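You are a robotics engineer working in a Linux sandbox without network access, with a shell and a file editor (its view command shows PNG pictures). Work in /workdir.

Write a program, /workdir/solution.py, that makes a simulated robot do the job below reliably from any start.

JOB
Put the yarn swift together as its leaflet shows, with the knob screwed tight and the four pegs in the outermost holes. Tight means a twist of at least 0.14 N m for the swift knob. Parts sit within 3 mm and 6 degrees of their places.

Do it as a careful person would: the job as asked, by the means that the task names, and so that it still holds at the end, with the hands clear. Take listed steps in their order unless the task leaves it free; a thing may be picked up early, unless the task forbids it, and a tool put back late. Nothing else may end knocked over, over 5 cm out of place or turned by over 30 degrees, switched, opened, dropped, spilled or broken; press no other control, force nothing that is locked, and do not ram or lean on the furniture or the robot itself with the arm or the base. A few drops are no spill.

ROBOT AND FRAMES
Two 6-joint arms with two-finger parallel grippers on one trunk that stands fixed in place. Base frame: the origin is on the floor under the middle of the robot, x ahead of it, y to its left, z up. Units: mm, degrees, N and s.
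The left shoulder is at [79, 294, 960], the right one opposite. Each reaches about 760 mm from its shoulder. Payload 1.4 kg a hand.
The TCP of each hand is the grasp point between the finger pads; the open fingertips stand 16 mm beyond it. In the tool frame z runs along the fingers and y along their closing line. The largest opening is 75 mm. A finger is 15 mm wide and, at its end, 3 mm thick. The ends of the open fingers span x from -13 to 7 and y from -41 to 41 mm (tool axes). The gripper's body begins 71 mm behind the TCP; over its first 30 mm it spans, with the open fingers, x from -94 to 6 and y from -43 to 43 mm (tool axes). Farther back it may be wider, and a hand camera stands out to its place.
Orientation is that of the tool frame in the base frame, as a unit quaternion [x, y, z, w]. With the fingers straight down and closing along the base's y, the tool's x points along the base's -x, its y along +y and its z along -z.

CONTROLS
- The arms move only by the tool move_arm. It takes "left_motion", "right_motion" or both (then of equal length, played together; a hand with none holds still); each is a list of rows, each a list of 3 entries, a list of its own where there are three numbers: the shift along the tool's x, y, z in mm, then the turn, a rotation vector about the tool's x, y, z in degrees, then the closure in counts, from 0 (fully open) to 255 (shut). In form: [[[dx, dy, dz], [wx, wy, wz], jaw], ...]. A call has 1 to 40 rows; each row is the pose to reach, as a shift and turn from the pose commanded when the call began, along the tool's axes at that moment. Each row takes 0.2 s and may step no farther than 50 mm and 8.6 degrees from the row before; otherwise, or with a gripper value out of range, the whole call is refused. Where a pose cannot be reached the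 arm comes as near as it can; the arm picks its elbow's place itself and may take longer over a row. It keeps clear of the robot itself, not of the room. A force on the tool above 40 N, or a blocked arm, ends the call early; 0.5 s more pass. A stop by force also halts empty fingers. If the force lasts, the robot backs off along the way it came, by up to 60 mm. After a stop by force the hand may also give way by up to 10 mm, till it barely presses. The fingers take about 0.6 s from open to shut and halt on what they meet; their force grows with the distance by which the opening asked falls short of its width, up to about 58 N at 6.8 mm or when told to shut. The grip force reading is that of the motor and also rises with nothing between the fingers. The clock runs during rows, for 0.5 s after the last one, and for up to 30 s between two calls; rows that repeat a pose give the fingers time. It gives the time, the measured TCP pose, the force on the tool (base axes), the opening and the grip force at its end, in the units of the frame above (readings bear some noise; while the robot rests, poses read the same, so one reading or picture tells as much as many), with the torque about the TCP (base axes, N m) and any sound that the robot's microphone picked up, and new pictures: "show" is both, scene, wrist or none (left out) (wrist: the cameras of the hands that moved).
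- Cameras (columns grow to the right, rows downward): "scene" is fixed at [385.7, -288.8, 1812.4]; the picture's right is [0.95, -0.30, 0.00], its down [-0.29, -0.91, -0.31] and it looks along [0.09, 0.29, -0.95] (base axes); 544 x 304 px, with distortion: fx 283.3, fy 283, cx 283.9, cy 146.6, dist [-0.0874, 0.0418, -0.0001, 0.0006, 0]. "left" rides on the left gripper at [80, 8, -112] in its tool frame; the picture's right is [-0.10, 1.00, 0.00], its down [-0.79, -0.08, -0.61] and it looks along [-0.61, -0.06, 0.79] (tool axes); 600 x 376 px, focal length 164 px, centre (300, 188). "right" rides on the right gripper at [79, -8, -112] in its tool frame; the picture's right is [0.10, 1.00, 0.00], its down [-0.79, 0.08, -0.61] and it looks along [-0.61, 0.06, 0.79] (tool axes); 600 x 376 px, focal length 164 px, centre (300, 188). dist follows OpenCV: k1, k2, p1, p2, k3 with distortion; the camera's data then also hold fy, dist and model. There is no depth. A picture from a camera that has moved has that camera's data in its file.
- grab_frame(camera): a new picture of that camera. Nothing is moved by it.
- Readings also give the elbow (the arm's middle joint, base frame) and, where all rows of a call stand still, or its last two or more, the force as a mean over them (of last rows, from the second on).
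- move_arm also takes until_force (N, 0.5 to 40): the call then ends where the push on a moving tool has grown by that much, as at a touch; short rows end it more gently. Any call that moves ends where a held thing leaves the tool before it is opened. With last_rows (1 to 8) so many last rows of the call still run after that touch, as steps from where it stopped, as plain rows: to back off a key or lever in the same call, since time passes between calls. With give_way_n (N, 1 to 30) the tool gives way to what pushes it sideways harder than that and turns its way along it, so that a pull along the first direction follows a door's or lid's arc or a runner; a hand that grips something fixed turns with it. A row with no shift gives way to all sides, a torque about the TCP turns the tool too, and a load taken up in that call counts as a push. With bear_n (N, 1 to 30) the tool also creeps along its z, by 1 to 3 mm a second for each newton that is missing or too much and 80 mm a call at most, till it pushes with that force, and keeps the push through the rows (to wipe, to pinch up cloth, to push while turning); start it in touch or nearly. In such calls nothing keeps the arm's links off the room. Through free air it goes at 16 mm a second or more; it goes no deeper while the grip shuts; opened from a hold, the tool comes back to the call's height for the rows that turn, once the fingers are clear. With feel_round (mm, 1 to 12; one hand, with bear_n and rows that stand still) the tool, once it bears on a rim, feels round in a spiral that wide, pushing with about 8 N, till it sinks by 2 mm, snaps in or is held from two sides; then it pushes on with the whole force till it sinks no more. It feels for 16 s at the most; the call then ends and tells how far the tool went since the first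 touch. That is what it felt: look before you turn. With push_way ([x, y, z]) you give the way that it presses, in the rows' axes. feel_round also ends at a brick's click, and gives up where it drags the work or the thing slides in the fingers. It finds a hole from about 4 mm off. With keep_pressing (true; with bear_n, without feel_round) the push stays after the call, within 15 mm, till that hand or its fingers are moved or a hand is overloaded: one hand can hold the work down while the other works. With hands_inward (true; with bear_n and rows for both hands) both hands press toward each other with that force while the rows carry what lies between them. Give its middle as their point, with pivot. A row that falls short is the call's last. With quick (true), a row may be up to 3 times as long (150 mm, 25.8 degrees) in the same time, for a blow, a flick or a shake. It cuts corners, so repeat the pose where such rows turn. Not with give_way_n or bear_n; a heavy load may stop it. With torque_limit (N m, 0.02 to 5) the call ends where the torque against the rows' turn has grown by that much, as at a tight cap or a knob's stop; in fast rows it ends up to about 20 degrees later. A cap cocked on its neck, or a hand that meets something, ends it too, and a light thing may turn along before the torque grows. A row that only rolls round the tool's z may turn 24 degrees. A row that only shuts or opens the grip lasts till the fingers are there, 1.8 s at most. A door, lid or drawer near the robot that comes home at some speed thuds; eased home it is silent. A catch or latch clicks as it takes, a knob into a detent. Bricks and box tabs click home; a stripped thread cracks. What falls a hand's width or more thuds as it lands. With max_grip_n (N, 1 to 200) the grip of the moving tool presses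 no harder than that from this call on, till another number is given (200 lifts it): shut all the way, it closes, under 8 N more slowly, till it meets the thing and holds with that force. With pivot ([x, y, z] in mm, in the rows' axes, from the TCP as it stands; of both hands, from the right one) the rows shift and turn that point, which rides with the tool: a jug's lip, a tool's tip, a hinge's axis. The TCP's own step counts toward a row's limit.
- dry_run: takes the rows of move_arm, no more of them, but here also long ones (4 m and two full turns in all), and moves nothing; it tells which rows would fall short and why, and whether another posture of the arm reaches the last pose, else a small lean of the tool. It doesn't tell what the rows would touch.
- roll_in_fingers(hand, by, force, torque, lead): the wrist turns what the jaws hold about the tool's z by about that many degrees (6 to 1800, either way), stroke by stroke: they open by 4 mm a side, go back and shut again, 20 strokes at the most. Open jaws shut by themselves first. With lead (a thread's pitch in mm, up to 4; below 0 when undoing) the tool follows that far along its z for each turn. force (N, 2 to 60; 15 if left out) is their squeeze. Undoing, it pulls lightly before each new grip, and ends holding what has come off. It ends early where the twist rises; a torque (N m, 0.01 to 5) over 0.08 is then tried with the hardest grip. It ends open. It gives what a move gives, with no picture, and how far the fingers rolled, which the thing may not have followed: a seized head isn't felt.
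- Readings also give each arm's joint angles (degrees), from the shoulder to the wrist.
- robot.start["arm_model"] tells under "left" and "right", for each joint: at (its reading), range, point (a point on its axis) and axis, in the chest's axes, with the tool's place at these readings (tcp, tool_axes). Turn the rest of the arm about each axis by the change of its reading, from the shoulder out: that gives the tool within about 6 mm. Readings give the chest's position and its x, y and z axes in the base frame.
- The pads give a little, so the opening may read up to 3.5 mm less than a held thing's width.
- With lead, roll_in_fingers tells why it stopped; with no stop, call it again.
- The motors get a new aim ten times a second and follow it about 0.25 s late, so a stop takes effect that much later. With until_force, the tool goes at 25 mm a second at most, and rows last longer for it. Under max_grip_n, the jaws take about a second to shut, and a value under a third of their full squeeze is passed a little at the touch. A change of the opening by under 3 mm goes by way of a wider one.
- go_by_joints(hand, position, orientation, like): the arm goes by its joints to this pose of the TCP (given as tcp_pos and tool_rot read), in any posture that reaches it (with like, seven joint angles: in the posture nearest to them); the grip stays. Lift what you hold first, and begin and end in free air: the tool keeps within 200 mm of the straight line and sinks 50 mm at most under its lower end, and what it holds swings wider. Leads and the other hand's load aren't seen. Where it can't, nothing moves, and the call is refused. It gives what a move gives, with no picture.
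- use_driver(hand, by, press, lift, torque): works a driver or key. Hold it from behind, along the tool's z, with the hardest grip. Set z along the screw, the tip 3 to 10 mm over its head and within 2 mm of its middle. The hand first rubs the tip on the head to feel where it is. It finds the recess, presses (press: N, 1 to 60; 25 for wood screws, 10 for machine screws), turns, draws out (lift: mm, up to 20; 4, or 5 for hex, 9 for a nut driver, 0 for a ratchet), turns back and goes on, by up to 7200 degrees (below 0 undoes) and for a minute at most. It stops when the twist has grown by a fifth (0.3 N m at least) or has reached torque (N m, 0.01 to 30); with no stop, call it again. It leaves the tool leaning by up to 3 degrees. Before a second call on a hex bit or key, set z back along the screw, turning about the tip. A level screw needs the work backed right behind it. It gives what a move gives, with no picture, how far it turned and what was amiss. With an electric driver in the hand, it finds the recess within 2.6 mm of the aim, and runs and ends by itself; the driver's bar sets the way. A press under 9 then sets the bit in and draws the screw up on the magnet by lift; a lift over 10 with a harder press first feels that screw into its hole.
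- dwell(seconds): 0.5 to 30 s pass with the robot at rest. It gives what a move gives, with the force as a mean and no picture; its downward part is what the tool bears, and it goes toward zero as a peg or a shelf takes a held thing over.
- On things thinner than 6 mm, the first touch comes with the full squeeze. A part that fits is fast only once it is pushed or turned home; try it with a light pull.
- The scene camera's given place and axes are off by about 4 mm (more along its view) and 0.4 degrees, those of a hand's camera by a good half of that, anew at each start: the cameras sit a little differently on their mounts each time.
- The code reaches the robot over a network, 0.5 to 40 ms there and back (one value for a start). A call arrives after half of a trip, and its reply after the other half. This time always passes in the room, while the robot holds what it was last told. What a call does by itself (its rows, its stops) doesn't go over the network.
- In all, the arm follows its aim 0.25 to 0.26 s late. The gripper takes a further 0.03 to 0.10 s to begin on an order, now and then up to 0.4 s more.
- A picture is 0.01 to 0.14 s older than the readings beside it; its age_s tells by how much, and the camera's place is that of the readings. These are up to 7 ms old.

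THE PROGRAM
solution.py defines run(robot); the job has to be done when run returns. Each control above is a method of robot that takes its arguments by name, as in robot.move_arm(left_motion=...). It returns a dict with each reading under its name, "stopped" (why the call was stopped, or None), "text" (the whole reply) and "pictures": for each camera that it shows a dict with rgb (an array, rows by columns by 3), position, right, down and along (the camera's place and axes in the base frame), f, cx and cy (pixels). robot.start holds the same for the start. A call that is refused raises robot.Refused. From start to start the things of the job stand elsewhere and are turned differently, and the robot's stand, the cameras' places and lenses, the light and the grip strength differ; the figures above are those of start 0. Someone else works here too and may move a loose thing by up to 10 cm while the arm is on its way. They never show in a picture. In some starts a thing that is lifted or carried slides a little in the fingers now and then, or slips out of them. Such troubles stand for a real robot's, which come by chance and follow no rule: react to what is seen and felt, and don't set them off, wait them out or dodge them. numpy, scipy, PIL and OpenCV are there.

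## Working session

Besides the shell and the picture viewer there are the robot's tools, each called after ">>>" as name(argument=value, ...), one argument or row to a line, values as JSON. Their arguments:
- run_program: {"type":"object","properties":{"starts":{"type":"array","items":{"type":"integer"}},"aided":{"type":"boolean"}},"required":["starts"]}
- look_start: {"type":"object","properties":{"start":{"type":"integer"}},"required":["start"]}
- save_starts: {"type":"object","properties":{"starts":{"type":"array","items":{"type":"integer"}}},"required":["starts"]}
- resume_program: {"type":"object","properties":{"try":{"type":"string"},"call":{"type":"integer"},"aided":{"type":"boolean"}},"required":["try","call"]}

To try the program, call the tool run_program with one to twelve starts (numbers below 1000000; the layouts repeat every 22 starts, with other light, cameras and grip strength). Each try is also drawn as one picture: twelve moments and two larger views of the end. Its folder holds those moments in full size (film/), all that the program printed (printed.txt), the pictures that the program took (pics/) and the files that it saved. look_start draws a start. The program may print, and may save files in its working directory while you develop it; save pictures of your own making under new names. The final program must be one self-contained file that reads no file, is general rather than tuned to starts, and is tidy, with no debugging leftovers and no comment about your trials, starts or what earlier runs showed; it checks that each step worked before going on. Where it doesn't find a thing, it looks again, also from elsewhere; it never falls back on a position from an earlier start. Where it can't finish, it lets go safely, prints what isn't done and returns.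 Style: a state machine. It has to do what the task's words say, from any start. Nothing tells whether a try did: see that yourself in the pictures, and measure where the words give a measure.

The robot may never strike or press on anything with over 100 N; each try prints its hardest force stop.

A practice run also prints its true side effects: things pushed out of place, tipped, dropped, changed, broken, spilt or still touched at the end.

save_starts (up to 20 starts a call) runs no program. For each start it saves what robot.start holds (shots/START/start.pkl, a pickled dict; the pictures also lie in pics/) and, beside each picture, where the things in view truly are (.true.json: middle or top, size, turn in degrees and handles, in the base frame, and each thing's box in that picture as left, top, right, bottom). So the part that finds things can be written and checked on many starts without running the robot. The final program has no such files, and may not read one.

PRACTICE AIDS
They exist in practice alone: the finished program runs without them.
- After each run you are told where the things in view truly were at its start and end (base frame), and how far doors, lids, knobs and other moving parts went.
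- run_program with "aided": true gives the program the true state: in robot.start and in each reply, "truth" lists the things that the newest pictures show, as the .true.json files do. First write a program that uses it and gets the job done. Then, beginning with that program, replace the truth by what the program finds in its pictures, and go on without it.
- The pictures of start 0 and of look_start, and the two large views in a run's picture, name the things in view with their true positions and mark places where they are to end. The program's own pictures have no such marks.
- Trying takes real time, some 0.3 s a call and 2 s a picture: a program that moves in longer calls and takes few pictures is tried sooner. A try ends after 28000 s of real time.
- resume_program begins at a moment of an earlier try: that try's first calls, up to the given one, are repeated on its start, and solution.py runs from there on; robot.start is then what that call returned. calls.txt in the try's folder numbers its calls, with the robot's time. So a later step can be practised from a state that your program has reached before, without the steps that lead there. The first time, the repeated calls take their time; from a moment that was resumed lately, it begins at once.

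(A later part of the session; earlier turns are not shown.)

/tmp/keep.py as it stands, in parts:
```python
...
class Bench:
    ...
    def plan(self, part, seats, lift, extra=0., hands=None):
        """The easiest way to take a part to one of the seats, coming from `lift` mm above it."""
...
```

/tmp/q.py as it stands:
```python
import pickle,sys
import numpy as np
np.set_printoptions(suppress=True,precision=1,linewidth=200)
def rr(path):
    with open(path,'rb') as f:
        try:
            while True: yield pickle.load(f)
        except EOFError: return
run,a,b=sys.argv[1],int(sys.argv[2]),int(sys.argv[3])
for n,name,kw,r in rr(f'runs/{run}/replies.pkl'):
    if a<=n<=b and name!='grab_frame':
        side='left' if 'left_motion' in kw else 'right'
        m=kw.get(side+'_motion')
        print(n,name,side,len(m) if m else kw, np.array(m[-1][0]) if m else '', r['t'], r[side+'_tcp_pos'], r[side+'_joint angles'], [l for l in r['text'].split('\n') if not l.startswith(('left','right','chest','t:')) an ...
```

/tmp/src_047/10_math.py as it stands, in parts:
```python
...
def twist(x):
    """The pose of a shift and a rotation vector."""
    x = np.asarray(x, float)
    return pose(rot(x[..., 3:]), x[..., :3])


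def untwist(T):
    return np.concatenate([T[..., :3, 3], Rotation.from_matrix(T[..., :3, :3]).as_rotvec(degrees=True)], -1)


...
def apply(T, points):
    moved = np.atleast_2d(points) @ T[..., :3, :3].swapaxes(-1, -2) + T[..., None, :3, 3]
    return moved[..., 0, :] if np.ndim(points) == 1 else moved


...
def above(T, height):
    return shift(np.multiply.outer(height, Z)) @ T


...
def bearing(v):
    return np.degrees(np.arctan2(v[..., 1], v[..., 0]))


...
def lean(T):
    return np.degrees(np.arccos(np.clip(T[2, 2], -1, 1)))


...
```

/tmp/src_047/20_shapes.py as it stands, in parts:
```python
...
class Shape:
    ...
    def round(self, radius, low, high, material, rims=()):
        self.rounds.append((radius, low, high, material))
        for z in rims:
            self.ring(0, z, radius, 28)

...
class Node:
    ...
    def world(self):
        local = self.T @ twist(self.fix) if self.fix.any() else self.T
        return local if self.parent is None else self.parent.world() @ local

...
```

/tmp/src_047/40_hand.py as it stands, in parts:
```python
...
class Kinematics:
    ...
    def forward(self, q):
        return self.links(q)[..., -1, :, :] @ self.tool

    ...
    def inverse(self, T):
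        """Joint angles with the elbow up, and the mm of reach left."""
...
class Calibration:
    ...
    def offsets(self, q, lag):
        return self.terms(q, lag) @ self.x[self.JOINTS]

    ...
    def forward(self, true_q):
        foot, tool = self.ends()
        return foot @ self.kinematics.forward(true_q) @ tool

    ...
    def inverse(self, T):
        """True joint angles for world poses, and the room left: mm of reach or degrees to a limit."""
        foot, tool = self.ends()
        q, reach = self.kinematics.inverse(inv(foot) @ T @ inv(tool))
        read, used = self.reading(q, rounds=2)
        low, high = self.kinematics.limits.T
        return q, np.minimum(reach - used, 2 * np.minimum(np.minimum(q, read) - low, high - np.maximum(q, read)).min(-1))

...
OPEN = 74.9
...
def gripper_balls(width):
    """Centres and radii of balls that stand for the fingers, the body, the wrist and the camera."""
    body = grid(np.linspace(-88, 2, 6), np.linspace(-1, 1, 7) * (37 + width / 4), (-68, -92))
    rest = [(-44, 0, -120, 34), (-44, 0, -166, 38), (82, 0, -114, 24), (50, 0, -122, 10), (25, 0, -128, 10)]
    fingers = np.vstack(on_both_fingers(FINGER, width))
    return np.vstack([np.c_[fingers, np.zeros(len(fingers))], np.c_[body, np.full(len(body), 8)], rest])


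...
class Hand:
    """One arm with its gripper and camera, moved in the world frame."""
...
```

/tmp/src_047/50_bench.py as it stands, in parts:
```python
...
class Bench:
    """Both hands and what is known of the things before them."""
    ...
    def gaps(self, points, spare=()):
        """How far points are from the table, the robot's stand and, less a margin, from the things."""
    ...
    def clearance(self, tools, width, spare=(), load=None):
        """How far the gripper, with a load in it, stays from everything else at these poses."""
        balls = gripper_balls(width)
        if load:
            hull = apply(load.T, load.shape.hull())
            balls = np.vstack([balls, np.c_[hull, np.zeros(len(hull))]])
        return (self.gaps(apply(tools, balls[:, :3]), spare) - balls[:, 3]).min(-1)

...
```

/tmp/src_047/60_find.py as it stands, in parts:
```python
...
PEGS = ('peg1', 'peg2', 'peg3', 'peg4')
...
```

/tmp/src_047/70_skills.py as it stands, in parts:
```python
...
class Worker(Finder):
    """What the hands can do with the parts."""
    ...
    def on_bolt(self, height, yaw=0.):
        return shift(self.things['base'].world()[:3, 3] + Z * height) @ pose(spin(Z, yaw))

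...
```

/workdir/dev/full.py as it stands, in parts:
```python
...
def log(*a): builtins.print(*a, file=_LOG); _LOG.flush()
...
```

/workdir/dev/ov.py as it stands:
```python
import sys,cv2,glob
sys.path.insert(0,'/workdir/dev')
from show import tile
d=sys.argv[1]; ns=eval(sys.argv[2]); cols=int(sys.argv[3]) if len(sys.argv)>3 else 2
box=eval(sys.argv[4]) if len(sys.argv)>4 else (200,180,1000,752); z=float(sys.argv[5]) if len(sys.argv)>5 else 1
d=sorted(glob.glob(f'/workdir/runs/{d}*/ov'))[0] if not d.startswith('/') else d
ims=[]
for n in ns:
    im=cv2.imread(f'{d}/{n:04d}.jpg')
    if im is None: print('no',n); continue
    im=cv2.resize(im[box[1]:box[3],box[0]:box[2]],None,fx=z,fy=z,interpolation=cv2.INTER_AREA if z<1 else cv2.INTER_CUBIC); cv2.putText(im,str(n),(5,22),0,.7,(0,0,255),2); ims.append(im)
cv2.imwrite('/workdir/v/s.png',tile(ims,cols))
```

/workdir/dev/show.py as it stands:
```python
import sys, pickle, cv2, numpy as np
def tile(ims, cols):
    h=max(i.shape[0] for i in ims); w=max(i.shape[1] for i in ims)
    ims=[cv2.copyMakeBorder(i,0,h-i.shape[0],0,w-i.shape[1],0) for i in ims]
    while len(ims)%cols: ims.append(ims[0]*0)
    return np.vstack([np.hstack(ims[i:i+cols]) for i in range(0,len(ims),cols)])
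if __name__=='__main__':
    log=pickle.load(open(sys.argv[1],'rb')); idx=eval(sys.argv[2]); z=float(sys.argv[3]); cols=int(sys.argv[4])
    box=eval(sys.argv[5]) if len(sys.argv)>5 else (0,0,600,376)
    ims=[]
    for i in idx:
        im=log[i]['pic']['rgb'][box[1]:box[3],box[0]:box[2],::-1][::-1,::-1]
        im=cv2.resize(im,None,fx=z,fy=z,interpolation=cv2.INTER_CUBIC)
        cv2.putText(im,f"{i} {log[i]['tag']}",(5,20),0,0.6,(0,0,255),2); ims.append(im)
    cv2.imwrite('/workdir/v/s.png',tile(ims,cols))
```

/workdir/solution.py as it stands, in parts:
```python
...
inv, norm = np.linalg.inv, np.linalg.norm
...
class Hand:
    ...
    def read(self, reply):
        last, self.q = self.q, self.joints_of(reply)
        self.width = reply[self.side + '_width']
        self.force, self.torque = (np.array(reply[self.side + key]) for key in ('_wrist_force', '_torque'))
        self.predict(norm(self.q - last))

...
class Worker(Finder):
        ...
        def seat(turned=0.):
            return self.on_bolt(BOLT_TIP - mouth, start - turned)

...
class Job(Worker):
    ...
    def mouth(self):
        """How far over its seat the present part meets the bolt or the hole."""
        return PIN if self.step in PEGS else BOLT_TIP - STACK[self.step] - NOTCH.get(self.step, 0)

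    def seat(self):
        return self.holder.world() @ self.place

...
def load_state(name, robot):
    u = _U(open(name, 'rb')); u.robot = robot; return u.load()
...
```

View /workdir/v/s.png

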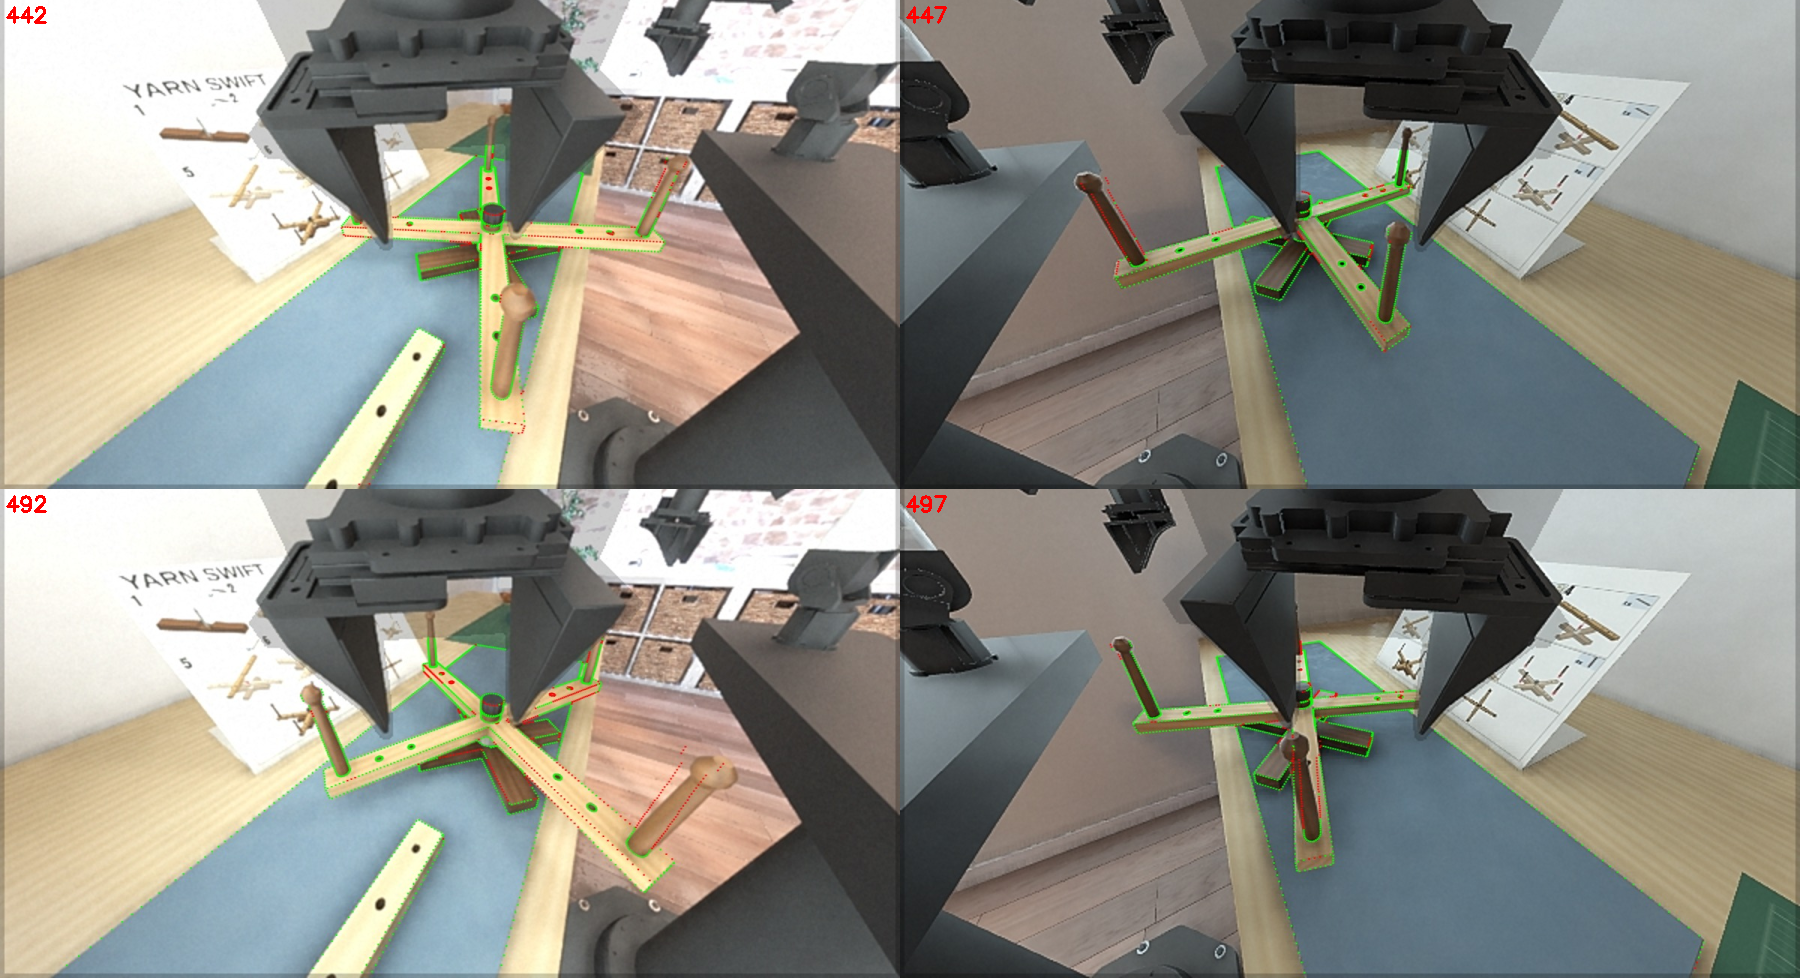

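```bash
cd /workdir; python dev/ov.py 047_start52 "[432,438,440,482,488,490]" 3 "(0,0,1200,752)" .55; python /tmp/q.py 047_start52 431 441
```

```text
431 move_arm left 7 [12.3 -0.4 32.2] 811.3 [385.2, 3.7, 832.8] [39.2, 45.6, 0.0, 73.7, 65.2, 67.4, -99.3] [] {'stopped': None}
433 move_arm left 6 [ 8.5  0.6 16.4] 813.3 [385.6, 3.1, 814.9] [39.3, 47.0, 0.0, 75.5, 62.0, 67.4, -99.2] [] {'stopped': None}
434 move_arm left 4 [0. 0. 0.] 814.8 [385.9, 2.3, 814.9] [39.3, 47.0, 0.0, 75.6, 61.7, 67.4, -99.2] [] {'stopped': None}
435 move_arm left 3 [ 2.4  8.5 -4.7] 816.0 [390.7, 0.1, 813.8] [39.1, 48.3, 0.0, 73.4, 62.0, 67.2, -96.1] [] {'stopped': None}
436 move_arm left 4 [0. 0. 0.] 817.5 [390.7, 0.2, 813.6] [39.1, 48.3, 0.0, 73.4, 62.0, 67.1, -96.0] [] {'stopped': None}
437 move_arm left 5 [-18.4  -0.2 -44.4] 819.1 [390.3, 2.0, 849.5] [38.9, 45.7, 0.0, 69.7, 68.4, 67.1, -96.1] [] {'stopped': None}
439 move_arm left 36 [ 195.  -227.6 -208.2] 827.2 [413.4, 342.1, 971.7] [-4.6, 29.9, 0.0, 68.9, 82.8, 88.6, -23.5] [] {'stopped': None}
441 move_arm left 9 [-51.3 -93.7  27.4] 830.2 [432.6, 243.1, 944.5] [5.9, 18.9, 0.0, 89.8, 59.4, 73.1, -45.9] [] {'stopped': None}
```

View /workdir/v/s.png

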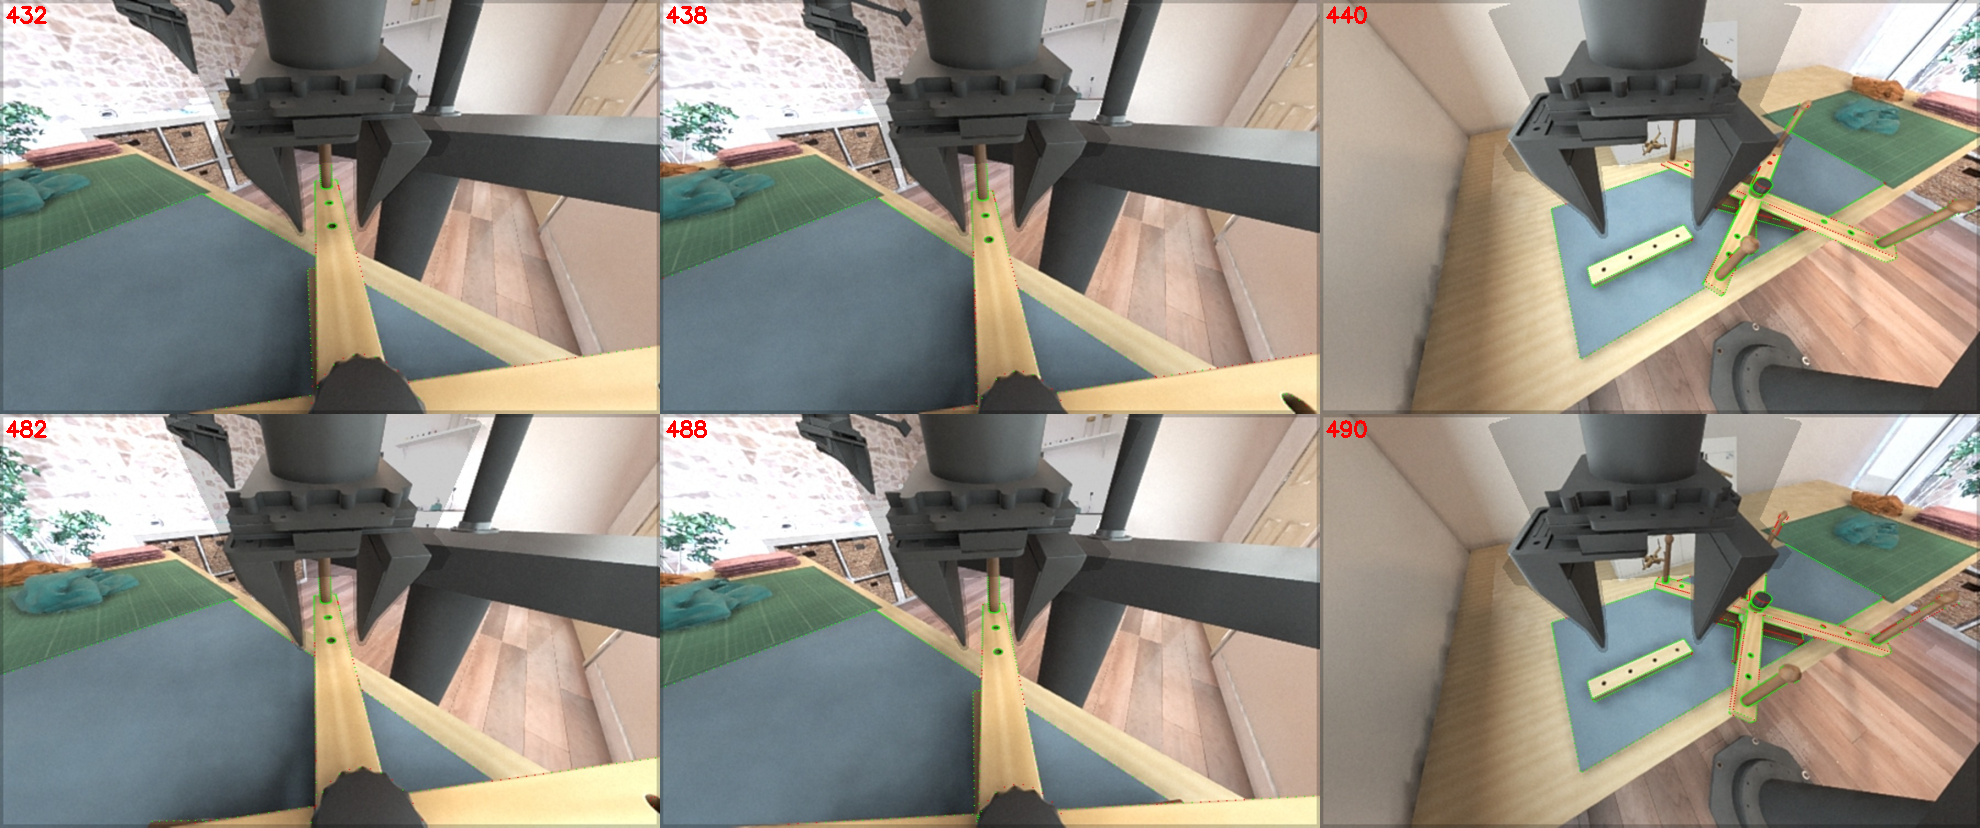

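```bash
cd /workdir; cat dev/rp.py; cat > dev/xtrav.py <<'E'
WATCH = eval(os.environ['WATCH'])
draw_fit = lambda f: None
_f = Hand.follow
BENCH = []
_t0 = Bench.travel
def _travel(self, hand, *a, **k):
    BENCH[:] = [self]; return _t0(self, hand, *a, **k)
Bench.travel = _travel
def _follow(self, path, *a, **k):
    if self.robot.n + 1 in WATCH and BENCH:
        b = BENCH[0]; print('call', self.robot.n + 1, 'yaw', bearing(b.things['lower'].world()[:3, 0]), [b.things[p].world()[:3, 3].round(0) for p in PEGS])
        for q in path:
            T = self.calibration.forward(q); balls = gripper_balls(OPEN); g = b.gaps(apply(T, balls[:, :3])) - balls[:, 3]; i = g.argmin()
            print(T[:3, 3].round(0), 'head', bearing(-T[:3, 0]).round(0), 'z', T[:3, 2].round(2), 'gap', g[i].round(0), balls[i], apply(T, balls[i, :3]).round(0), q.round(0))
    _f(self, path, *a, **k)
    if self.robot.n > max(WATCH): raise SystemExit
Hand.follow = _follow
E
ls runs/047_start52/state*; FROM=418 WATCH="[439]" python dev/rp.py 047_start52 dev/xtrav.py 2>&1 | tail -40
```

```text
"usage: rp.py RUN [extra.py]  : replays solution.py on the recorded replies"
import sys, glob, os
d=sorted(glob.glob(f'/workdir/runs/{sys.argv[1]}*'),key=len)[0]
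os.makedirs('/tmp/rp/x_start'+d.split('start')[-1],exist_ok=True); os.chdir('/tmp/rp/x_start'+d.split('start')[-1])
_src=d+'/solution.py' if os.environ.get('OLD') else '/workdir/solution.py'
exec(compile(open(_src).read(),_src,'exec'))
_n=int(os.environ.get('FROM',0)); _R=Replay(d+'/replies.pkl',_n); _R.spent={}
if _n: RESUME={start_number(): os.path.basename(d)+f'/state_{_n}.pkl'}
def _init(self,robot,n=0): pass
Rec.__new__=lambda cls,*a: _R if cls is Rec else object.__new__(cls)
Replay.__init__=_init
for f in sys.argv[2:]: exec(open('/workdir/'+f).read())
run(_R)
runs/047_start52/state_113.pkl
runs/047_start52/state_13.pkl
runs/047_start52/state_132.pkl
runs/047_start52/state_141.pkl
runs/047_start52/state_155.pkl
runs/047_start52/state_163.pkl
runs/047_start52/state_21.pkl
runs/047_start52/state_218.pkl
runs/047_start52/state_322.pkl
runs/047_start52/state_330.pkl
runs/047_start52/state_343.pkl
runs/047_start52/state_351.pkl
runs/047_start52/state_366.pkl
runs/047_start52/state_374.pkl
runs/047_start52/state_391.pkl
runs/047_start52/state_399.pkl
runs/047_start52/state_418.pkl
runs/047_start52/state_42.pkl
runs/047_start52/state_447.pkl
runs/047_start52/state_497.pkl
runs/047_start52/state_499.pkl
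runs/047_start52/state_519.pkl
runs/047_start52/state_52.pkl
runs/047_start52/state_64.pkl
runs/047_start52/state_75.pkl
runs/047_start52/state_87.pkl
call 439 yaw -45.31164487550743 [array([336., 211., 793.]), array([334., -72., 794.]), array([617., -74., 794.]), array([618., 210., 794.])]
[399.  -5. 852.] head -136.0 z [-0.25 -0.24 -0.94] gap 30.0 [-88.   0. -68.   8.] [357. -46. 946.] [ 40.  47.  68.  68.  69. -96.]
[399.  -5. 862.] head -136.0 z [-0.25 -0.24 -0.94] gap 39.0 [-88.   0. -68.   8.] [357. -46. 956.] [ 40.  46.  67.  70.  69. -96.]
[399.  -5. 878.] head -136.0 z [-0.25 -0.24 -0.94] gap 53.0 [-88.   0. -68.   8.] [357. -46. 973.] [ 40.  46.  64.  74.  69. -96.]
[399.  -5. 898.] head -136.0 z [-0.25 -0.24 -0.94] gap 66.0 [-41.    37.45 -27.     0.  ] [404. -52. 938.] [ 40.  46.  60.  78.  69. -96.]
[399.  -5. 920.] head -136.0 z [-0.25 -0.24 -0.94] gap 73.0 [-29.    37.45 -13.     0.  ] [409. -48. 942.] [ 39.  46.  54.  83.  69. -96.]
[391.   2. 939.] head -136.0 z [-0.25 -0.24 -0.94] gap 75.0 [-18.    37.45   0.     0.  ] [405. -36. 946.] [ 39.  43.  55.  86.  69. -97.]
[377.  15. 956.] head -136.0 z [-0.25 -0.24 -0.94] gap 77.0 [-11.    37.45   8.     0.  ] [393. -21. 952.] [ 39.  38.  60.  86.  69. -97.]
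[368.  23. 966.] head -136.0 z [-0.24 -0.25 -0.94] gap 81.0 [-2.   40.45 16.    0.  ] [390. -11. 952.] [ 39.  34.  63.  86.  69. -97.]
[364.  26. 970.] head -136.0 z [-0.24 -0.25 -0.94] gap 83.0 [-2.   40.45 16.    0.  ] [387.  -8. 956.] [ 39.  33.  65.  86.  69. -97.]
[366.  29. 970.] head -135.0 z [-0.24 -0.25 -0.94] gap 86.0 [-2.   40.45 16.    0.  ] [389.  -5. 956.] [ 39.  33.  65.  86.  69. -96.]
[371.  37. 970.] head -132.0 z [-0.23 -0.25 -0.94] gap 96.0 [-11.    40.95   8.     0.  ] [393.  -0. 966.] [ 38.  33.  65.  85.  70. -94.]
[378.  50. 969.] head -127.0 z [-0.21 -0.24 -0.95] gap 112.0 [-11.    40.95   8.     0.  ] [403.  15. 965.] [ 36.  32.  65.  85.  71. -91.]
[388.  68. 969.] head -121.0 z [-0.19 -0.24 -0.95] gap 115.0 [ 7.   40.45 16.    0.  ] [423.  49. 950.] [ 34.  32.  65.  85.  72. -87.]
[398.  90. 969.] head -112.0 z [-0.16 -0.23 -0.96] gap 102.0 [  7.   -40.45  16.     0.  ] [361. 109. 954.] [ 31.  32.  66.  85.  73. -82.]
[408. 116. 969.] head -103.0 z [-0.13 -0.21 -0.97] gap 87.0 [  7.   -40.45  16.     0.  ] [368. 129. 955.] [ 27.  32.  66.  85.  75. -76.]
[416. 144. 969.] head -93.0 z [-0.11 -0.2  -0.97] gap 73.0 [  7.   -40.45  16.     0.  ] [375. 151. 956.] [ 24.  32.  66.  84.  77. -70.]
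[422. 174. 969.] head -83.0 z [-0.08 -0.17 -0.98] gap 63.0 [  7.   -40.45  16.     0.  ] [380. 174. 956.] [ 20.  32.  67.  84.  79. -63.]
[427. 203. 970.] head -72.0 z [-0.06 -0.15 -0.99] gap 59.0 [  7.   -40.45  16.     0.  ] [385. 196. 957.] [ 16.  32.  67.  83.  81. -57.]
[429. 232. 970.] head -62.0 z [-0.04 -0.12 -0.99] gap 60.0 [  7.   -40.45  16.     0.  ] [389. 217. 957.] [ 12.  31.  68.  83.  83. -50.]
[429. 258. 970.] head -52.0 z [-0.02 -0.1  -1.  ] gap 67.0 [  7.   -40.45  16.     0.  ] [393. 237. 957.] [  8.  31.  68.  83.  84. -44.]
[428. 281. 970.] head -43.0 z [-0.01 -0.07 -1.  ] gap 76.0 [  7.   -40.45  16.     0.  ] [395. 255. 956.] [  5.  31.  68.  82.  86. -38.]
[426. 301. 970.] head -35.0 z [-0.   -0.05 -1.  ] gap 86.0 [  7.   -40.45  16.     0.  ] [397. 271. 956.] [  2.  31.  69.  82.  88. -33.]
[424. 317. 970.] head -29.0 z [-0.   -0.03 -1.  ] gap 95.0 [  7.   -40.45  16.     0.  ] [399. 284. 955.] [ -0.  31.  69.  82.  89. -29.]
[422. 328. 970.] head -24.0 z [-0.   -0.01 -1.  ] gap 102.0 [  7.   -40.45  16.     0.  ] [399. 294. 954.] [ -2.  31.  69.  82.  90. -26.]
[421. 336. 970.] head -21.0 z [-0. -0. -1.] gap 107.0 [  7.   -40.45  16.     0.  ] [400. 300. 954.] [ -3.  31.  69.  82.  90. -24.]
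[421. 338. 970.] head -20.0 z [ 0.  0. -1.] gap 108.0 [  7.   -40.45  16.     0.  ] [400. 302. 954.] [ -4.  31.  69.  82.  90. -23.]
```

```bash
cd /workdir; cat > dev/xrows.py <<'E'
WATCH = eval(os.environ['WATCH'])
draw_fit = lambda f: None
_s = Hand.send
def _send3(self, commands, *a, **k):
    if self.robot.n + 1 in WATCH:
        kw = self.robot.log[self.robot.n + 1][2]; T0 = self.kinematics.forward(self.command)
        for r in kw[self.side + '_motion']:
            T = T0 @ twist(np.r_[r[0], r[1]]); q = self.kinematics.inverse(T)[0]
            print(T[:3, 3].round(0), q.round(1), self.calibration.forward(q + self.calibration.offsets(q, 0.))[:3, 3].round(0), r[2])
    _s(self, commands, *a, **k)
    if self.robot.n > max(WATCH): raise SystemExit
Hand.send = _send3
_l = Bench.look
def _look3(self, *a, **k):
    f = _l(self, *a, **k); print(self.robot.n, 'yaw', bearing(self.things['lower'].world()[:3, 0])); return f
Bench.look = _look3
E
FROM=418 WATCH="[439, 448]" python dev/rp.py 047_start52 dev/xrows.py 2>&1 | head -56
```

```text
420 yaw -74.75395383137284
422 yaw -74.56430655261198
428 yaw -48.68299917298446
430 yaw -48.730457792663046
432 yaw -48.73738955897464
438 yaw -45.31164487550743
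[393.  -0. 862.] [ 38.8  44.6  68.7  69.4  66.9 -95.9] [402.  -7. 861.] 0
[392.   0. 873.] [ 38.8  43.9  67.3  71.5  66.9 -95.9] [401.  -7. 872.] 0
[392.   1. 890.] [ 38.7  43.4  64.5  74.8  66.9 -96. ] [401.  -6. 888.] 0
[392.   2. 910.] [ 38.7  43.   60.6  79.1  66.9 -96.1] [401.  -6. 908.] 0
[391.   3. 920.] [ 38.6  44.6  55.5  84.1  66.9 -96.2] [400.  -5. 918.] 0
[381.  12. 947.] [ 38.5  40.1  57.   86.5  66.9 -96.5] [390.   4. 946.] 0
[367.  26. 963.] [ 38.3  34.9  61.9  86.9  66.9 -96.8] [375.  17. 961.] 0
[359.  33. 973.] [ 38.2  31.4  65.1  86.7  67.  -96.9] [367.  25. 972.] 0
[356.  36. 977.] [ 38.1  30.1  66.3  86.6  67.  -97. ] [364.  28. 975.] 0
[358.  40. 976.] [ 37.7  30.1  66.3  86.5  67.6 -95.7] [366.  32. 975.] 0
[364.  49. 976.] [ 36.6  30.1  66.4  86.3  68.5 -93.9] [372.  41. 975.] 0
[372.  61. 975.] [ 34.9  30.   66.5  86.   69.3 -90.9] [380.  53. 975.] 0
[381.  79. 975.] [ 32.4  30.   66.7  85.7  70.5 -86.8] [390.  71. 974.] 0
[386.  90. 975.] [ 31.   29.9  66.8  85.6  71.3 -84.3] [395.  82. 974.] 0
[391. 101. 974.] [ 29.5  29.9  66.9  85.5  72.  -81.8] [400.  94. 974.] 0
[396. 113. 974.] [ 27.8  29.9  67.   85.3  72.8 -78.9] [405. 106. 974.] 0
[401. 126. 974.] [ 26.1  29.9  67.1  85.2  73.7 -76. ] [409. 119. 974.] 0
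[405. 140. 974.] [ 24.3  29.8  67.2  85.   74.6 -72.9] [414. 133. 974.] 0
[409. 154. 974.] [ 22.4  29.8  67.3  84.9  75.5 -69.7] [417. 148. 974.] 0
[412. 169. 974.] [ 20.5  29.8  67.4  84.7  76.5 -66.4] [421. 162. 974.] 0
[415. 183. 974.] [ 18.5  29.7  67.6  84.6  77.4 -63.1] [424. 177. 974.] 0
[418. 198. 974.] [ 16.5  29.7  67.7  84.4  78.4 -59.7] [426. 192. 974.] 0
[419. 212. 974.] [ 14.5  29.6  67.8  84.2  79.4 -56.3] [428. 207. 974.] 0
[421. 226. 974.] [ 12.6  29.6  67.9  84.1  80.3 -53. ] [429. 221. 975.] 0
[421. 240. 974.] [ 10.6  29.6  68.1  83.9  81.3 -49.6] [429. 235. 975.] 0
[422. 253. 974.] [  8.8  29.5  68.2  83.8  82.2 -46.5] [430. 248. 975.] 0
[422. 266. 974.] [  6.9  29.5  68.3  83.6  83.1 -43.3] [430. 261. 975.] 0
[421. 277. 974.] [  5.3  29.5  68.4  83.5  84.  -40.4] [429. 273. 975.] 0
[421. 289. 974.] [  3.6  29.5  68.5  83.3  84.8 -37.5] [428. 285. 975.] 0
[420. 299. 974.] [  2.1  29.4  68.6  83.2  85.5 -35. ] [427. 294. 975.] 0
[419. 308. 974.] [  0.7  29.4  68.7  83.1  86.3 -32.5] [426. 304. 975.] 0
[417. 324. 974.] [ -1.7  29.4  68.8  82.9  87.4 -28.4] [424. 320. 975.] 0
[415. 335. 974.] [ -3.5  29.3  68.9  82.7  88.3 -25.4] [422. 332. 975.] 0
[414. 342. 974.] [ -4.6  29.3  69.   82.7  88.9 -23.6] [421. 339. 975.] 0
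[413. 345. 974.] [ -4.9  29.3  69.   82.6  89.  -22.9] [420. 341. 975.] 0
[413. 345. 974.] [ -4.9  29.3  69.   82.6  89.  -22.9] [420. 341. 975.] 0
440 yaw -60.74915613341181
442 yaw -66.16019046718411
445 yaw -81.94859544980828
447 yaw -87.39342489919454
!! 447 inspection/inspect: the peg1 does not show in its place []
[ 429. -141.  952.] [ 21.3  20.   87.3  54.2  77.8 -28.4] [ 440. -147.  951.] 0
[ 428. -154.  952.] [ 19.8  19.4  87.7  55.   78.5 -27.5] [ 440. -160.  952.] 0
[ 429. -173.  954.] [ 17.3  18.6  88.5  55.6  79.2 -27. ] [ 441. -180.  954.] 0
[ 429. -197.  956.] [ 14.   17.4  89.5  56.2  79.6 -26.4] [ 440. -204.  955.] 0
[ 427. -227.  958.] [  9.9  16.   90.8  56.9  80.1 -25.7] [ 438. -233.  958.] 0
[ 422. -259.  960.] [  5.1  14.4  92.2  57.7  80.7 -24.9] [ 433. -266.  960.] 0
[ 412. -294.  962.] [ -0.2  12.6  93.9  58.7  81.4 -24. ] [ 423. -301.  962.] 0
[ 399. -329.  965.] [ -5.8  10.7  95.6  59.6  82.1 -23. ] [ 409. -336.  965.] 0
[ 382. -362.  967.] [-11.6   8.7  97.4  60.7  82.8 -22. ] [ 392. -369.  967.] 0
```

```bash
cd /workdir; dev/ex 047_start46 158 243 200
```

```text
== 158 t266.2 fetch knob
 158   planned knob r c 5.2 off  -2 z19 pitch 18 roll  0 seat 6
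 160 r pick      0.93 [ 538. -146.  816.] F[-1.  1.  1.] w46.4 knob 1.00/2 [ 539.4 -148.2  759. ] y-0.0 t0.0
 162 r pick      0.89 [ 538. -150.  793.] F[-0.  0.  0.] w46.4 knob 0.00/0 [ 539.4 -148.2  759. ] y-0.0 t0.0
 164 r pick      0.83 [ 538. -149.  768.] F[2. 0. 2.] w46.4 knob 0.00/0 [ 539.4 -148.2  759. ] y-0.0 t0.0
 166 r pick      0.83 [ 538. -148.  768.] F[-1. -0.  1.] w30.2 knob 0.00/0 [ 539.4 -148.2  759. ] y-0.0 t0.0
== 166 t277.4 insert knob
 169 r hover     0.95 [527. -23. 873.] F[-3. -2. -1.] w29.8 knob 0.77/18 [527.2 -24.  861. ] y79.9 t1.1 miss[ 1.1 -0.2 34.9][ 0.5 -3.1 30. ]
!! 169 knob/insert: the right arm cannot reach that far ['catch_thread', 'approach', 'hover']
== 169 t284.6 recover knob
== 169 t284.6 insert knob
 171 r hover     0.95 [526. -23. 881.] F[-3. -2. -1.] w29.8 knob 0.73/19 [525.4 -23.6 868.4] y80.2 t1.4 miss[ 1.4 -0.1 35.2][-1.1 -3.9 37.4]
!! 171 knob/insert: the right arm cannot reach that far ['catch_thread', 'approach', 'hover']
== 171 t286.0 recover knob
== 178 t303.5 fetch knob
 178   planned knob r c 7.8 off  -2 z23 pitch 18 roll  0 seat 6
== 178 t303.5 bring_in_reach knob
 178   planned knob r c 3.0 off   2 z23 pitch 24 roll  0 seat21
 181 l turn_arms 0.95 [389.  18. 854.] F[-2.  3. -1.] w46.0 lower 0.90/90 [529.4 -21.  800.3] y-105.1 t0.1
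 183 l turn_arms 0.95 [390.  16. 831.] F[-2.  2.  1.] w46.0 lower 0.90/86 [529.5 -20.8 800.3] y-105.1 t0.1
 189 l turn_arms 0.90 [428.  81. 846.] F[-0. -1. -2.] w41.0 lower 0.86/90 [530.2 -20.3 800.3] y-133.6 t0.1
 189   turn_arms -30 skew -1.0
== 189 t325.6 fetch knob
 189   planned knob r c 3.0 off   2 z23 pitch 24 roll  0 seat21
 192 r pick      0.84 [ 541. -151.  816.] F[-10.  -2.  -0.] w46.0 knob 0.63/28 [ 538.7 -148.1  757.8] y0.0 t1.1
 194 r pick      0.81 [ 538. -151.  787.] F[-4. -2.  1.] w46.0 knob 0.63/30 [ 538.7 -148.1  757.9] y0.0 t1.1
 196 r pick      0.86 [ 539. -151.  771.] F[1. 0. 0.] w46.0 knob 0.59/31 [ 538.8 -148.1  758. ] y0.0 t1.0
 198 r pick      0.83 [ 539. -150.  770.] F[-4. -1. -0.] w31.0 knob 0.60/19 [ 537.9 -147.9  758. ] y0.0 t1.1
== 198 t344.2 insert knob
 201 r hover     0.88 [526. -25. 873.] F[8. 4. 1.] w31.0 knob 0.87/19 [528.4 -22.3 859.7] y-58.9 t2.6 miss[-2.6 -0.1 31.1][ 0.7 -1.9 28.7]
 203 r hover     0.88 [525. -22. 862.] F[ 2.  1. -1.] w31.0 knob 0.88/17 [527.1 -18.8 849.4] y-58.8 t0.2 miss[ 0.1  0.2 31.2][-3.1  0.4 18.4]
 205 r hover     0.87 [525. -25. 858.] F[-2. -1. -1.] w31.0 knob 0.87/18 [527.3 -21.7 844.7] y-58.9 t0.5 miss[-0.4  0.1 31.1][-0.7 -1.7 13.7]
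 207 r hover     0.87 [526. -26. 858.] F[-4. -2. -0.] w31.0 knob 0.77/19 [528.5 -22.4 844.9] y-59.0 t0.2 miss[-0.1  0.2 31. ][ 0.3 -1.1 13.9]
 209 r height    0.87 [528. -25. 851.] F[-2. -1.  1.] w31.0 knob 0.82/18 [530.6 -21.5 838.4] y-59.2 t0.3 miss[ 0.1 -0.3 30.9][1.6 0.9 7.4]
 211 r height    0.89 [526. -21. 849.] F[-2. -2.  4.] w31.0 knob 0.36/19 [530.4 -22.3 836.4] y-128.8 t0.1 miss[  0.1   0.1 -38.8][1.7 0.8 5.4]
 213 r height    0.90 [526. -22. 849.] F[-5. -4. -5.] w31.0 knob 0.40/19 [530.1 -22.7 836.9] y-128.9 t0.2 miss[  0.1  -0.1 -39. ][1.4 0.6 5.9]
== 215 t367.9 verify knob
 216 r verify    0.90 [523. -22. 846.] F[ 4.  2. -1.] w42.0 knob 0.64/31 [528.1 -22.3 838.4] y-90.0 t0.4
!! 217 knob/verify: the knob does not sit right []
== 217 t370.0 recover knob
== 217 t370.0 fetch knob
 217   planned knob r c 0.8 off   4 z19 pitch 30 roll  0 seat18
 219 r pick      0.88 [526. -25. 892.] F[5. 2. 1.] w46.0 knob 0.53/27 [527.6 -22.5 838.5] y-90.0 t0.3
 221 r pick      0.84 [528. -26. 877.] F[1. 1. 1.] w46.0 knob 0.46/29 [527.6 -22.5 838.4] y-90.1 t0.3
 223 r pick      0.85 [526. -27. 849.] F[0. 0. 1.] w46.0 knob 0.59/27 [527.6 -22.6 838.4] y-90.1 t0.4
 225 r pick      0.83 [525. -27. 845.] F[-2. -1.  0.] w46.0 knob 0.52/29 [527.5 -22.5 838.3] y-90.0 t0.4
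 228 r pick      0.85 [527. -25. 848.] F[3. 2. 1.] w30.8 knob 0.48/18 [528.1 -22.8 838.3] y-90.1 t0.4
== 228 t385.2 insert knob
 230 r hover     0.69 [523. -28. 849.] F[-4. -1. -5.] w30.8 knob 0.36/18 [523.9 -26.3 839.4] y-90.1 t0.8 miss[-0.5  0.6 45.7][ 0.9 -0.4  8.4]
 232 r hover     0.86 [521. -28. 848.] F[ 4.  2. -4.] w30.8 knob 0.51/18 [522.6 -25.9 838.1] y-107.4 t0.3 miss[-0.3 -0.2 28.1][0.2 0.2 7.1]
 234 r height    0.86 [521. -28. 848.] F[ 4.  2. -2.] w30.8 knob 0.56/18 [522.1 -25.9 838. ] y-107.6 t0.4 miss[ 0.  -0.4 27.6][0.2 0.1 7. ]
 236 r height    0.90 [520. -26. 848.] F[-4. -4.  4.] w30.8 knob 0.68/18 [521.9 -26.3 838.2] y-177.2 t1.1 miss[  0.4  -1.1 -42.4][ 0.  -0.3  7.2]
 238 r height    0.89 [519. -26. 848.] F[-3. -3. -6.] w30.8 knob 0.68/18 [520.8 -26.4 838.7] y-177.4 t1.1 miss[  0.1  -1.1 -42.5][-0.2 -0.3  7.7]
== 240 t400.4 verify knob
 241 r verify    0.89 [518. -25. 850.] F[-2. -2.  0.] w41.6 knob 0.71/31 [520.  -26.8 838.4] y-135.0 t0.7
== 242 t402.4 screw_down tightening
```

```bash
cd /workdir; cat > /tmp/x46.py <<'E'
draw_fit = lambda f: None
_st = Worker.stroke
def _stroke(self, hand, hold):
    r = _st(self, hand, hold)
    yaws = bearing(self.on_bolt(0)[:3, 3] - hand.kinematics.points[0]) - bearing(-hold[:3, 0]) + np.arange(-90, 91, 12)
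    tools = self.on_bolt(72, yaws) @ hold
    print('stroke', r, '\n yaws', yaws.round(0), '\n room', hand.calibration.inverse(tools)[1].round(0), '\n room20', hand.calibration.inverse(above(tools, 20))[1].round(0), '\n clear', self.clearance(tools, 44, [self.things['knob']]).round(0), '\n hold', untwist(hold), hold[2])
    return r
Worker.stroke = _stroke
_ln = Hand.line
def _line(self, goal, *a, **k):
    q, room = self.calibration.inverse(np.array([self.T, goal])); print(self.robot.n, 'line', room, q.round(0).tolist())
    return _ln(self, goal, *a, **k)
Hand.line = _line
_lv = Worker.leave
def _leave(self, hand, part):
    print(self.robot.n, 'leave', part.T[:3, 3], lean(part.T), self.things['base'].T[:3, 3]); _lv(self, hand, part)
    if self.robot.n > 215: raise SystemExit
Worker.leave = _leave
E
cp /tmp/x46.py dev/xtmp.py; FROM=166 python dev/rp.py 047_start46 dev/xtmp.py 2>&1 | head -70
```

```text
stroke (np.float64(79.84774174701745), np.float64(11.847741747017452)) 
 yaws [-44. -32. -20.  -8.   4.  16.  28.  40.  52.  64.  76.  88. 100. 112. 124. 136.] 
 room [-17. -10.  -3.   4.   9.  13.  16.  18.  18.  17.  14.  10.   4.  -2.  -9. -16.] 
 room20 [-22. -15.  -8.  -2.   4.   8.  11.  13.  13.  11.   9.   4.  -1.  -7. -14. -21.] 
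 clear [6. 6. 6. 6. 6. 6. 6. 6. 6. 6. 6. 6. 6. 6. 6. 6.] 
 hold [ -1.08   0.3   19.35  21.31 160.6   -3.43] [-0.31 -0.   -0.95 19.35]
169 line [4.6  0.42] [[30.0, 65.0, 29.0, 71.0, 80.0, -33.0], [30.0, 72.0, 18.0, 76.0, 80.0, -33.0]]
!! 169 knob/insert: the right arm cannot reach that far ['catch_thread', 'approach', 'hover']
stroke (np.float64(-44.15074458129021), np.float64(-44.15074458129021)) 
 yaws [-44. -32. -20.  -8.   4.  16.  28.  40.  52.  64.  76.  88. 100. 112. 124. 136.] 
 room [-16. -11.  -5.  -0.   4.   7.  10.  11.  10.   9.   7.   3.  -1.  -7. -12. -18.] 
 room20 [-22. -16. -10.  -5.  -1.   2.   4.   5.   5.   4.   1.  -2.  -7. -12. -17. -23.] 
 clear [7. 7. 7. 7. 7. 7. 7. 7. 7. 7. 7. 7. 7. 7. 7. 7.] 
 hold [  0.85  -0.19  22.07  21.45 161.66  -3.15] [-0.29  0.   -0.96 22.07]
171 line [  3.71 -20.84] [[30.0, 65.0, 28.0, 73.0, 79.0, -33.0], [31.0, 74.0, 14.0, 92.0, 107.0, 91.0]]
!! 171 knob/insert: the right arm cannot reach that far ['catch_thread', 'approach', 'hover']
175 leave [ 538.53 -148.92  747.6 ] 1.261388668990054 [529.04 -21.38 749.  ]
181 line [ 95.3  104.88] [[42.0, 32.0, 92.0, 38.0, 99.0, 26.0], [42.0, 34.0, 94.0, 33.0, 99.0, 26.0]]
183 line [104.72 111.56] [[42.0, 34.0, 94.0, 33.0, 99.0, 26.0], [42.0, 36.0, 96.0, 30.0, 99.0, 26.0]]
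192 line [20.98 22.09] [[14.0, 63.0, 47.0, 77.0, 67.0, -107.0], [14.0, 64.0, 49.0, 73.0, 67.0, -107.0]]
194 line [21.6 22.2] [[14.0, 65.0, 50.0, 73.0, 67.0, -107.0], [14.0, 66.0, 51.0, 70.0, 67.0, -107.0]]
stroke (np.float64(-31.333231458624496), np.float64(-147.33323145862448)) 
 yaws [-179. -167. -155. -143. -131. -119. -107.  -95.  -83.  -71.  -59.  -47.  -35.  -23.  -11.    1.] 
 room [-20.  -7.   6.  18.  28.  35.  41.  43.  43.  40.  35.  27.  17.   5.  -8. -21.] 
 room20 [-25. -12.   1.  12.  22.  30.  35.  38.  38.  35.  29.  21.  11.  -0. -13. -26.] 
 clear [7. 7. 7. 7. 7. 7. 7. 7. 7. 7. 7. 7. 7. 7. 7. 7.] 
 hold [   1.02   -2.44   21.92 -143.33   82.55   30.76] [-0.41  0.   -0.91 21.92]
201 line [26.71 38.24] [[29.0, 54.0, 51.0, 55.0, 77.0, -30.0], [28.0, 52.0, 58.0, 48.0, 76.0, -29.0]]
203 line [37.49 37.93] [[29.0, 52.0, 58.0, 48.0, 76.0, -29.0], [29.0, 52.0, 58.0, 48.0, 76.0, -30.0]]
205 line [39.41 39.68] [[29.0, 52.0, 59.0, 48.0, 76.0, -30.0], [28.0, 52.0, 59.0, 47.0, 76.0, -30.0]]
207 line [38.88 41.42] [[28.0, 52.0, 59.0, 48.0, 76.0, -30.0], [28.0, 52.0, 60.0, 46.0, 76.0, -30.0]]
216 leave [ 0.16 -0.36 79.44] 0.32612079125634413 [528.33 -22.02 749.  ]
```

```bash
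cd /workdir; cat > dev/xstates.py <<'E'
import sys, glob, os, re
exec(compile(open('/workdir/solution.py').read(), 'solution.py', 'exec'))
class R: pass
for d in sorted(glob.glob('/workdir/runs/' + sys.argv[1] + '*')):
    o = os.path.basename(d) + ' '; last = None
    for f in sorted(glob.glob(d + '/state_*.pkl'), key=lambda f: int(f.split('_')[-1][:-4])):
        b = load_state(f, R())
        if 'base' not in b.things: continue
        p = b.things['base'].T[:2, 3]
        if last is not None and norm(p - last) > 3: o += f'[{b.step} base{(p - last).round(0)}] '
        last = p
        if b.saved[0] == 'insert':
            h = b.plan.hand; T = b.seat() @ b.plan.grasp
            o += f"{b.step[0]}{h.calibration.inverse(above(T, b.mouth() + 10))[1]:.0f} "
    print(o)
E
python dev/xstates.py 047; python dev/xstates.py 045
```

```text
047_start40 f81 s103 l108 u94 w51 k50 p114 p111 p26 p23 
047_start41 f99 [foot base[-15.  -6.]] s108 l115 u102 w108 k108 p106 p49 p35 p136 
047_start45 f108 s114 l105 u108 w126 k112 p129 p86 p94 p55 
047_start46 f51 s39 l127 u67 w40 k14 k13 k38 k68 [knob base[-7. -5.]] p107 p54 p20 p4 
047_start51 f68 s50 l75 u69 w11 k52 [knob base[-3. -2.]] p127 p90 p40 p28 
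047_start52 f82 s49 l104 u109 w50 k50 p112 p112 p22 p20 
047_start54 f105 s102 l111 u108 w102 k102 p116 p105 p86 p89 
047_start55 f83 s50 l106 u111 [upper base[-4.  1.]] w53 [washer base[-2. -2.]] k55 p111 p100 p29 p22 
047_start56 f105 s108 l113 u98 w40 k108 [knob base[-4. -0.]] p115 p89 p87 p90 
047_start57 f64 s73 l68 [lower base[-3.  4.]] u58 w48 k75 p128 p92 p36 p27 
047_start59 f51 [foot base[20. 14.]] f36 [foot base[-6.  2.]] f83 [foot base[15. -1.]] f69 [foot base[-15.  -9.]] 
047_start60 f52 s61 l71 u79 w61 k63 p127 p100 p33 p24 
045_start0 f76 [foot base[-4. -2.]] s46 l77 u131 [upper base[-6.  6.]] w47 k45 p127 p88 p50 p18 
045_start1 f108 s114 l105 u104 w128 k127 p128 p87 p99 p57 p51 
045_start15 f56 [foot base[-4. -2.]] s32 l56 u104 u103 u103 
045_start18 f83 s103 l107 u95 u94 w50 k49 k48 k47 p114 p110 p28 p23 
045_start19 f35 [foot base[-3. -0.]] f41 [foot base[-11. -11.]] f103 s109 l114 u104 w110 k110 p109 p39 p36 p138 p138 
045_start2 f52 s39 l127 u102 [upper base[-4. -0.]] w43 k42 k42 [knob base[-7. -3.]] k102 p118 p72 p30 p23 
045_start20 f92 s78 l123 u95 w104 k79 [knob base[-3. -0.]] p122 p109 p35 p11 
045_start36 f55 s43 l123 u99 w43 k43 p117 p66 p20 p17 
045_start37 f62 [foot base[-5. -1.]] s37 l57 [lower base[-4.  6.]] u94 w35 k85 k83 [knob base[-3. -2.]] p117 p88 p15 p22 
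045_start5 f69 s53 l134 u60 w52 k79 p97 p76 p19 p16 
045_start7 f66 f64 f108 s48 l74 u55 [upper base[-3.  0.]] w10 k52 p126 p88 p42 p23 
045_start9 f104 [foot base[-6. -3.]] s102 l117 u103 [upper base[-3. -0.]] w106 k106 [knob base[-3. -1.]] p120 p112 p86 p92 
```

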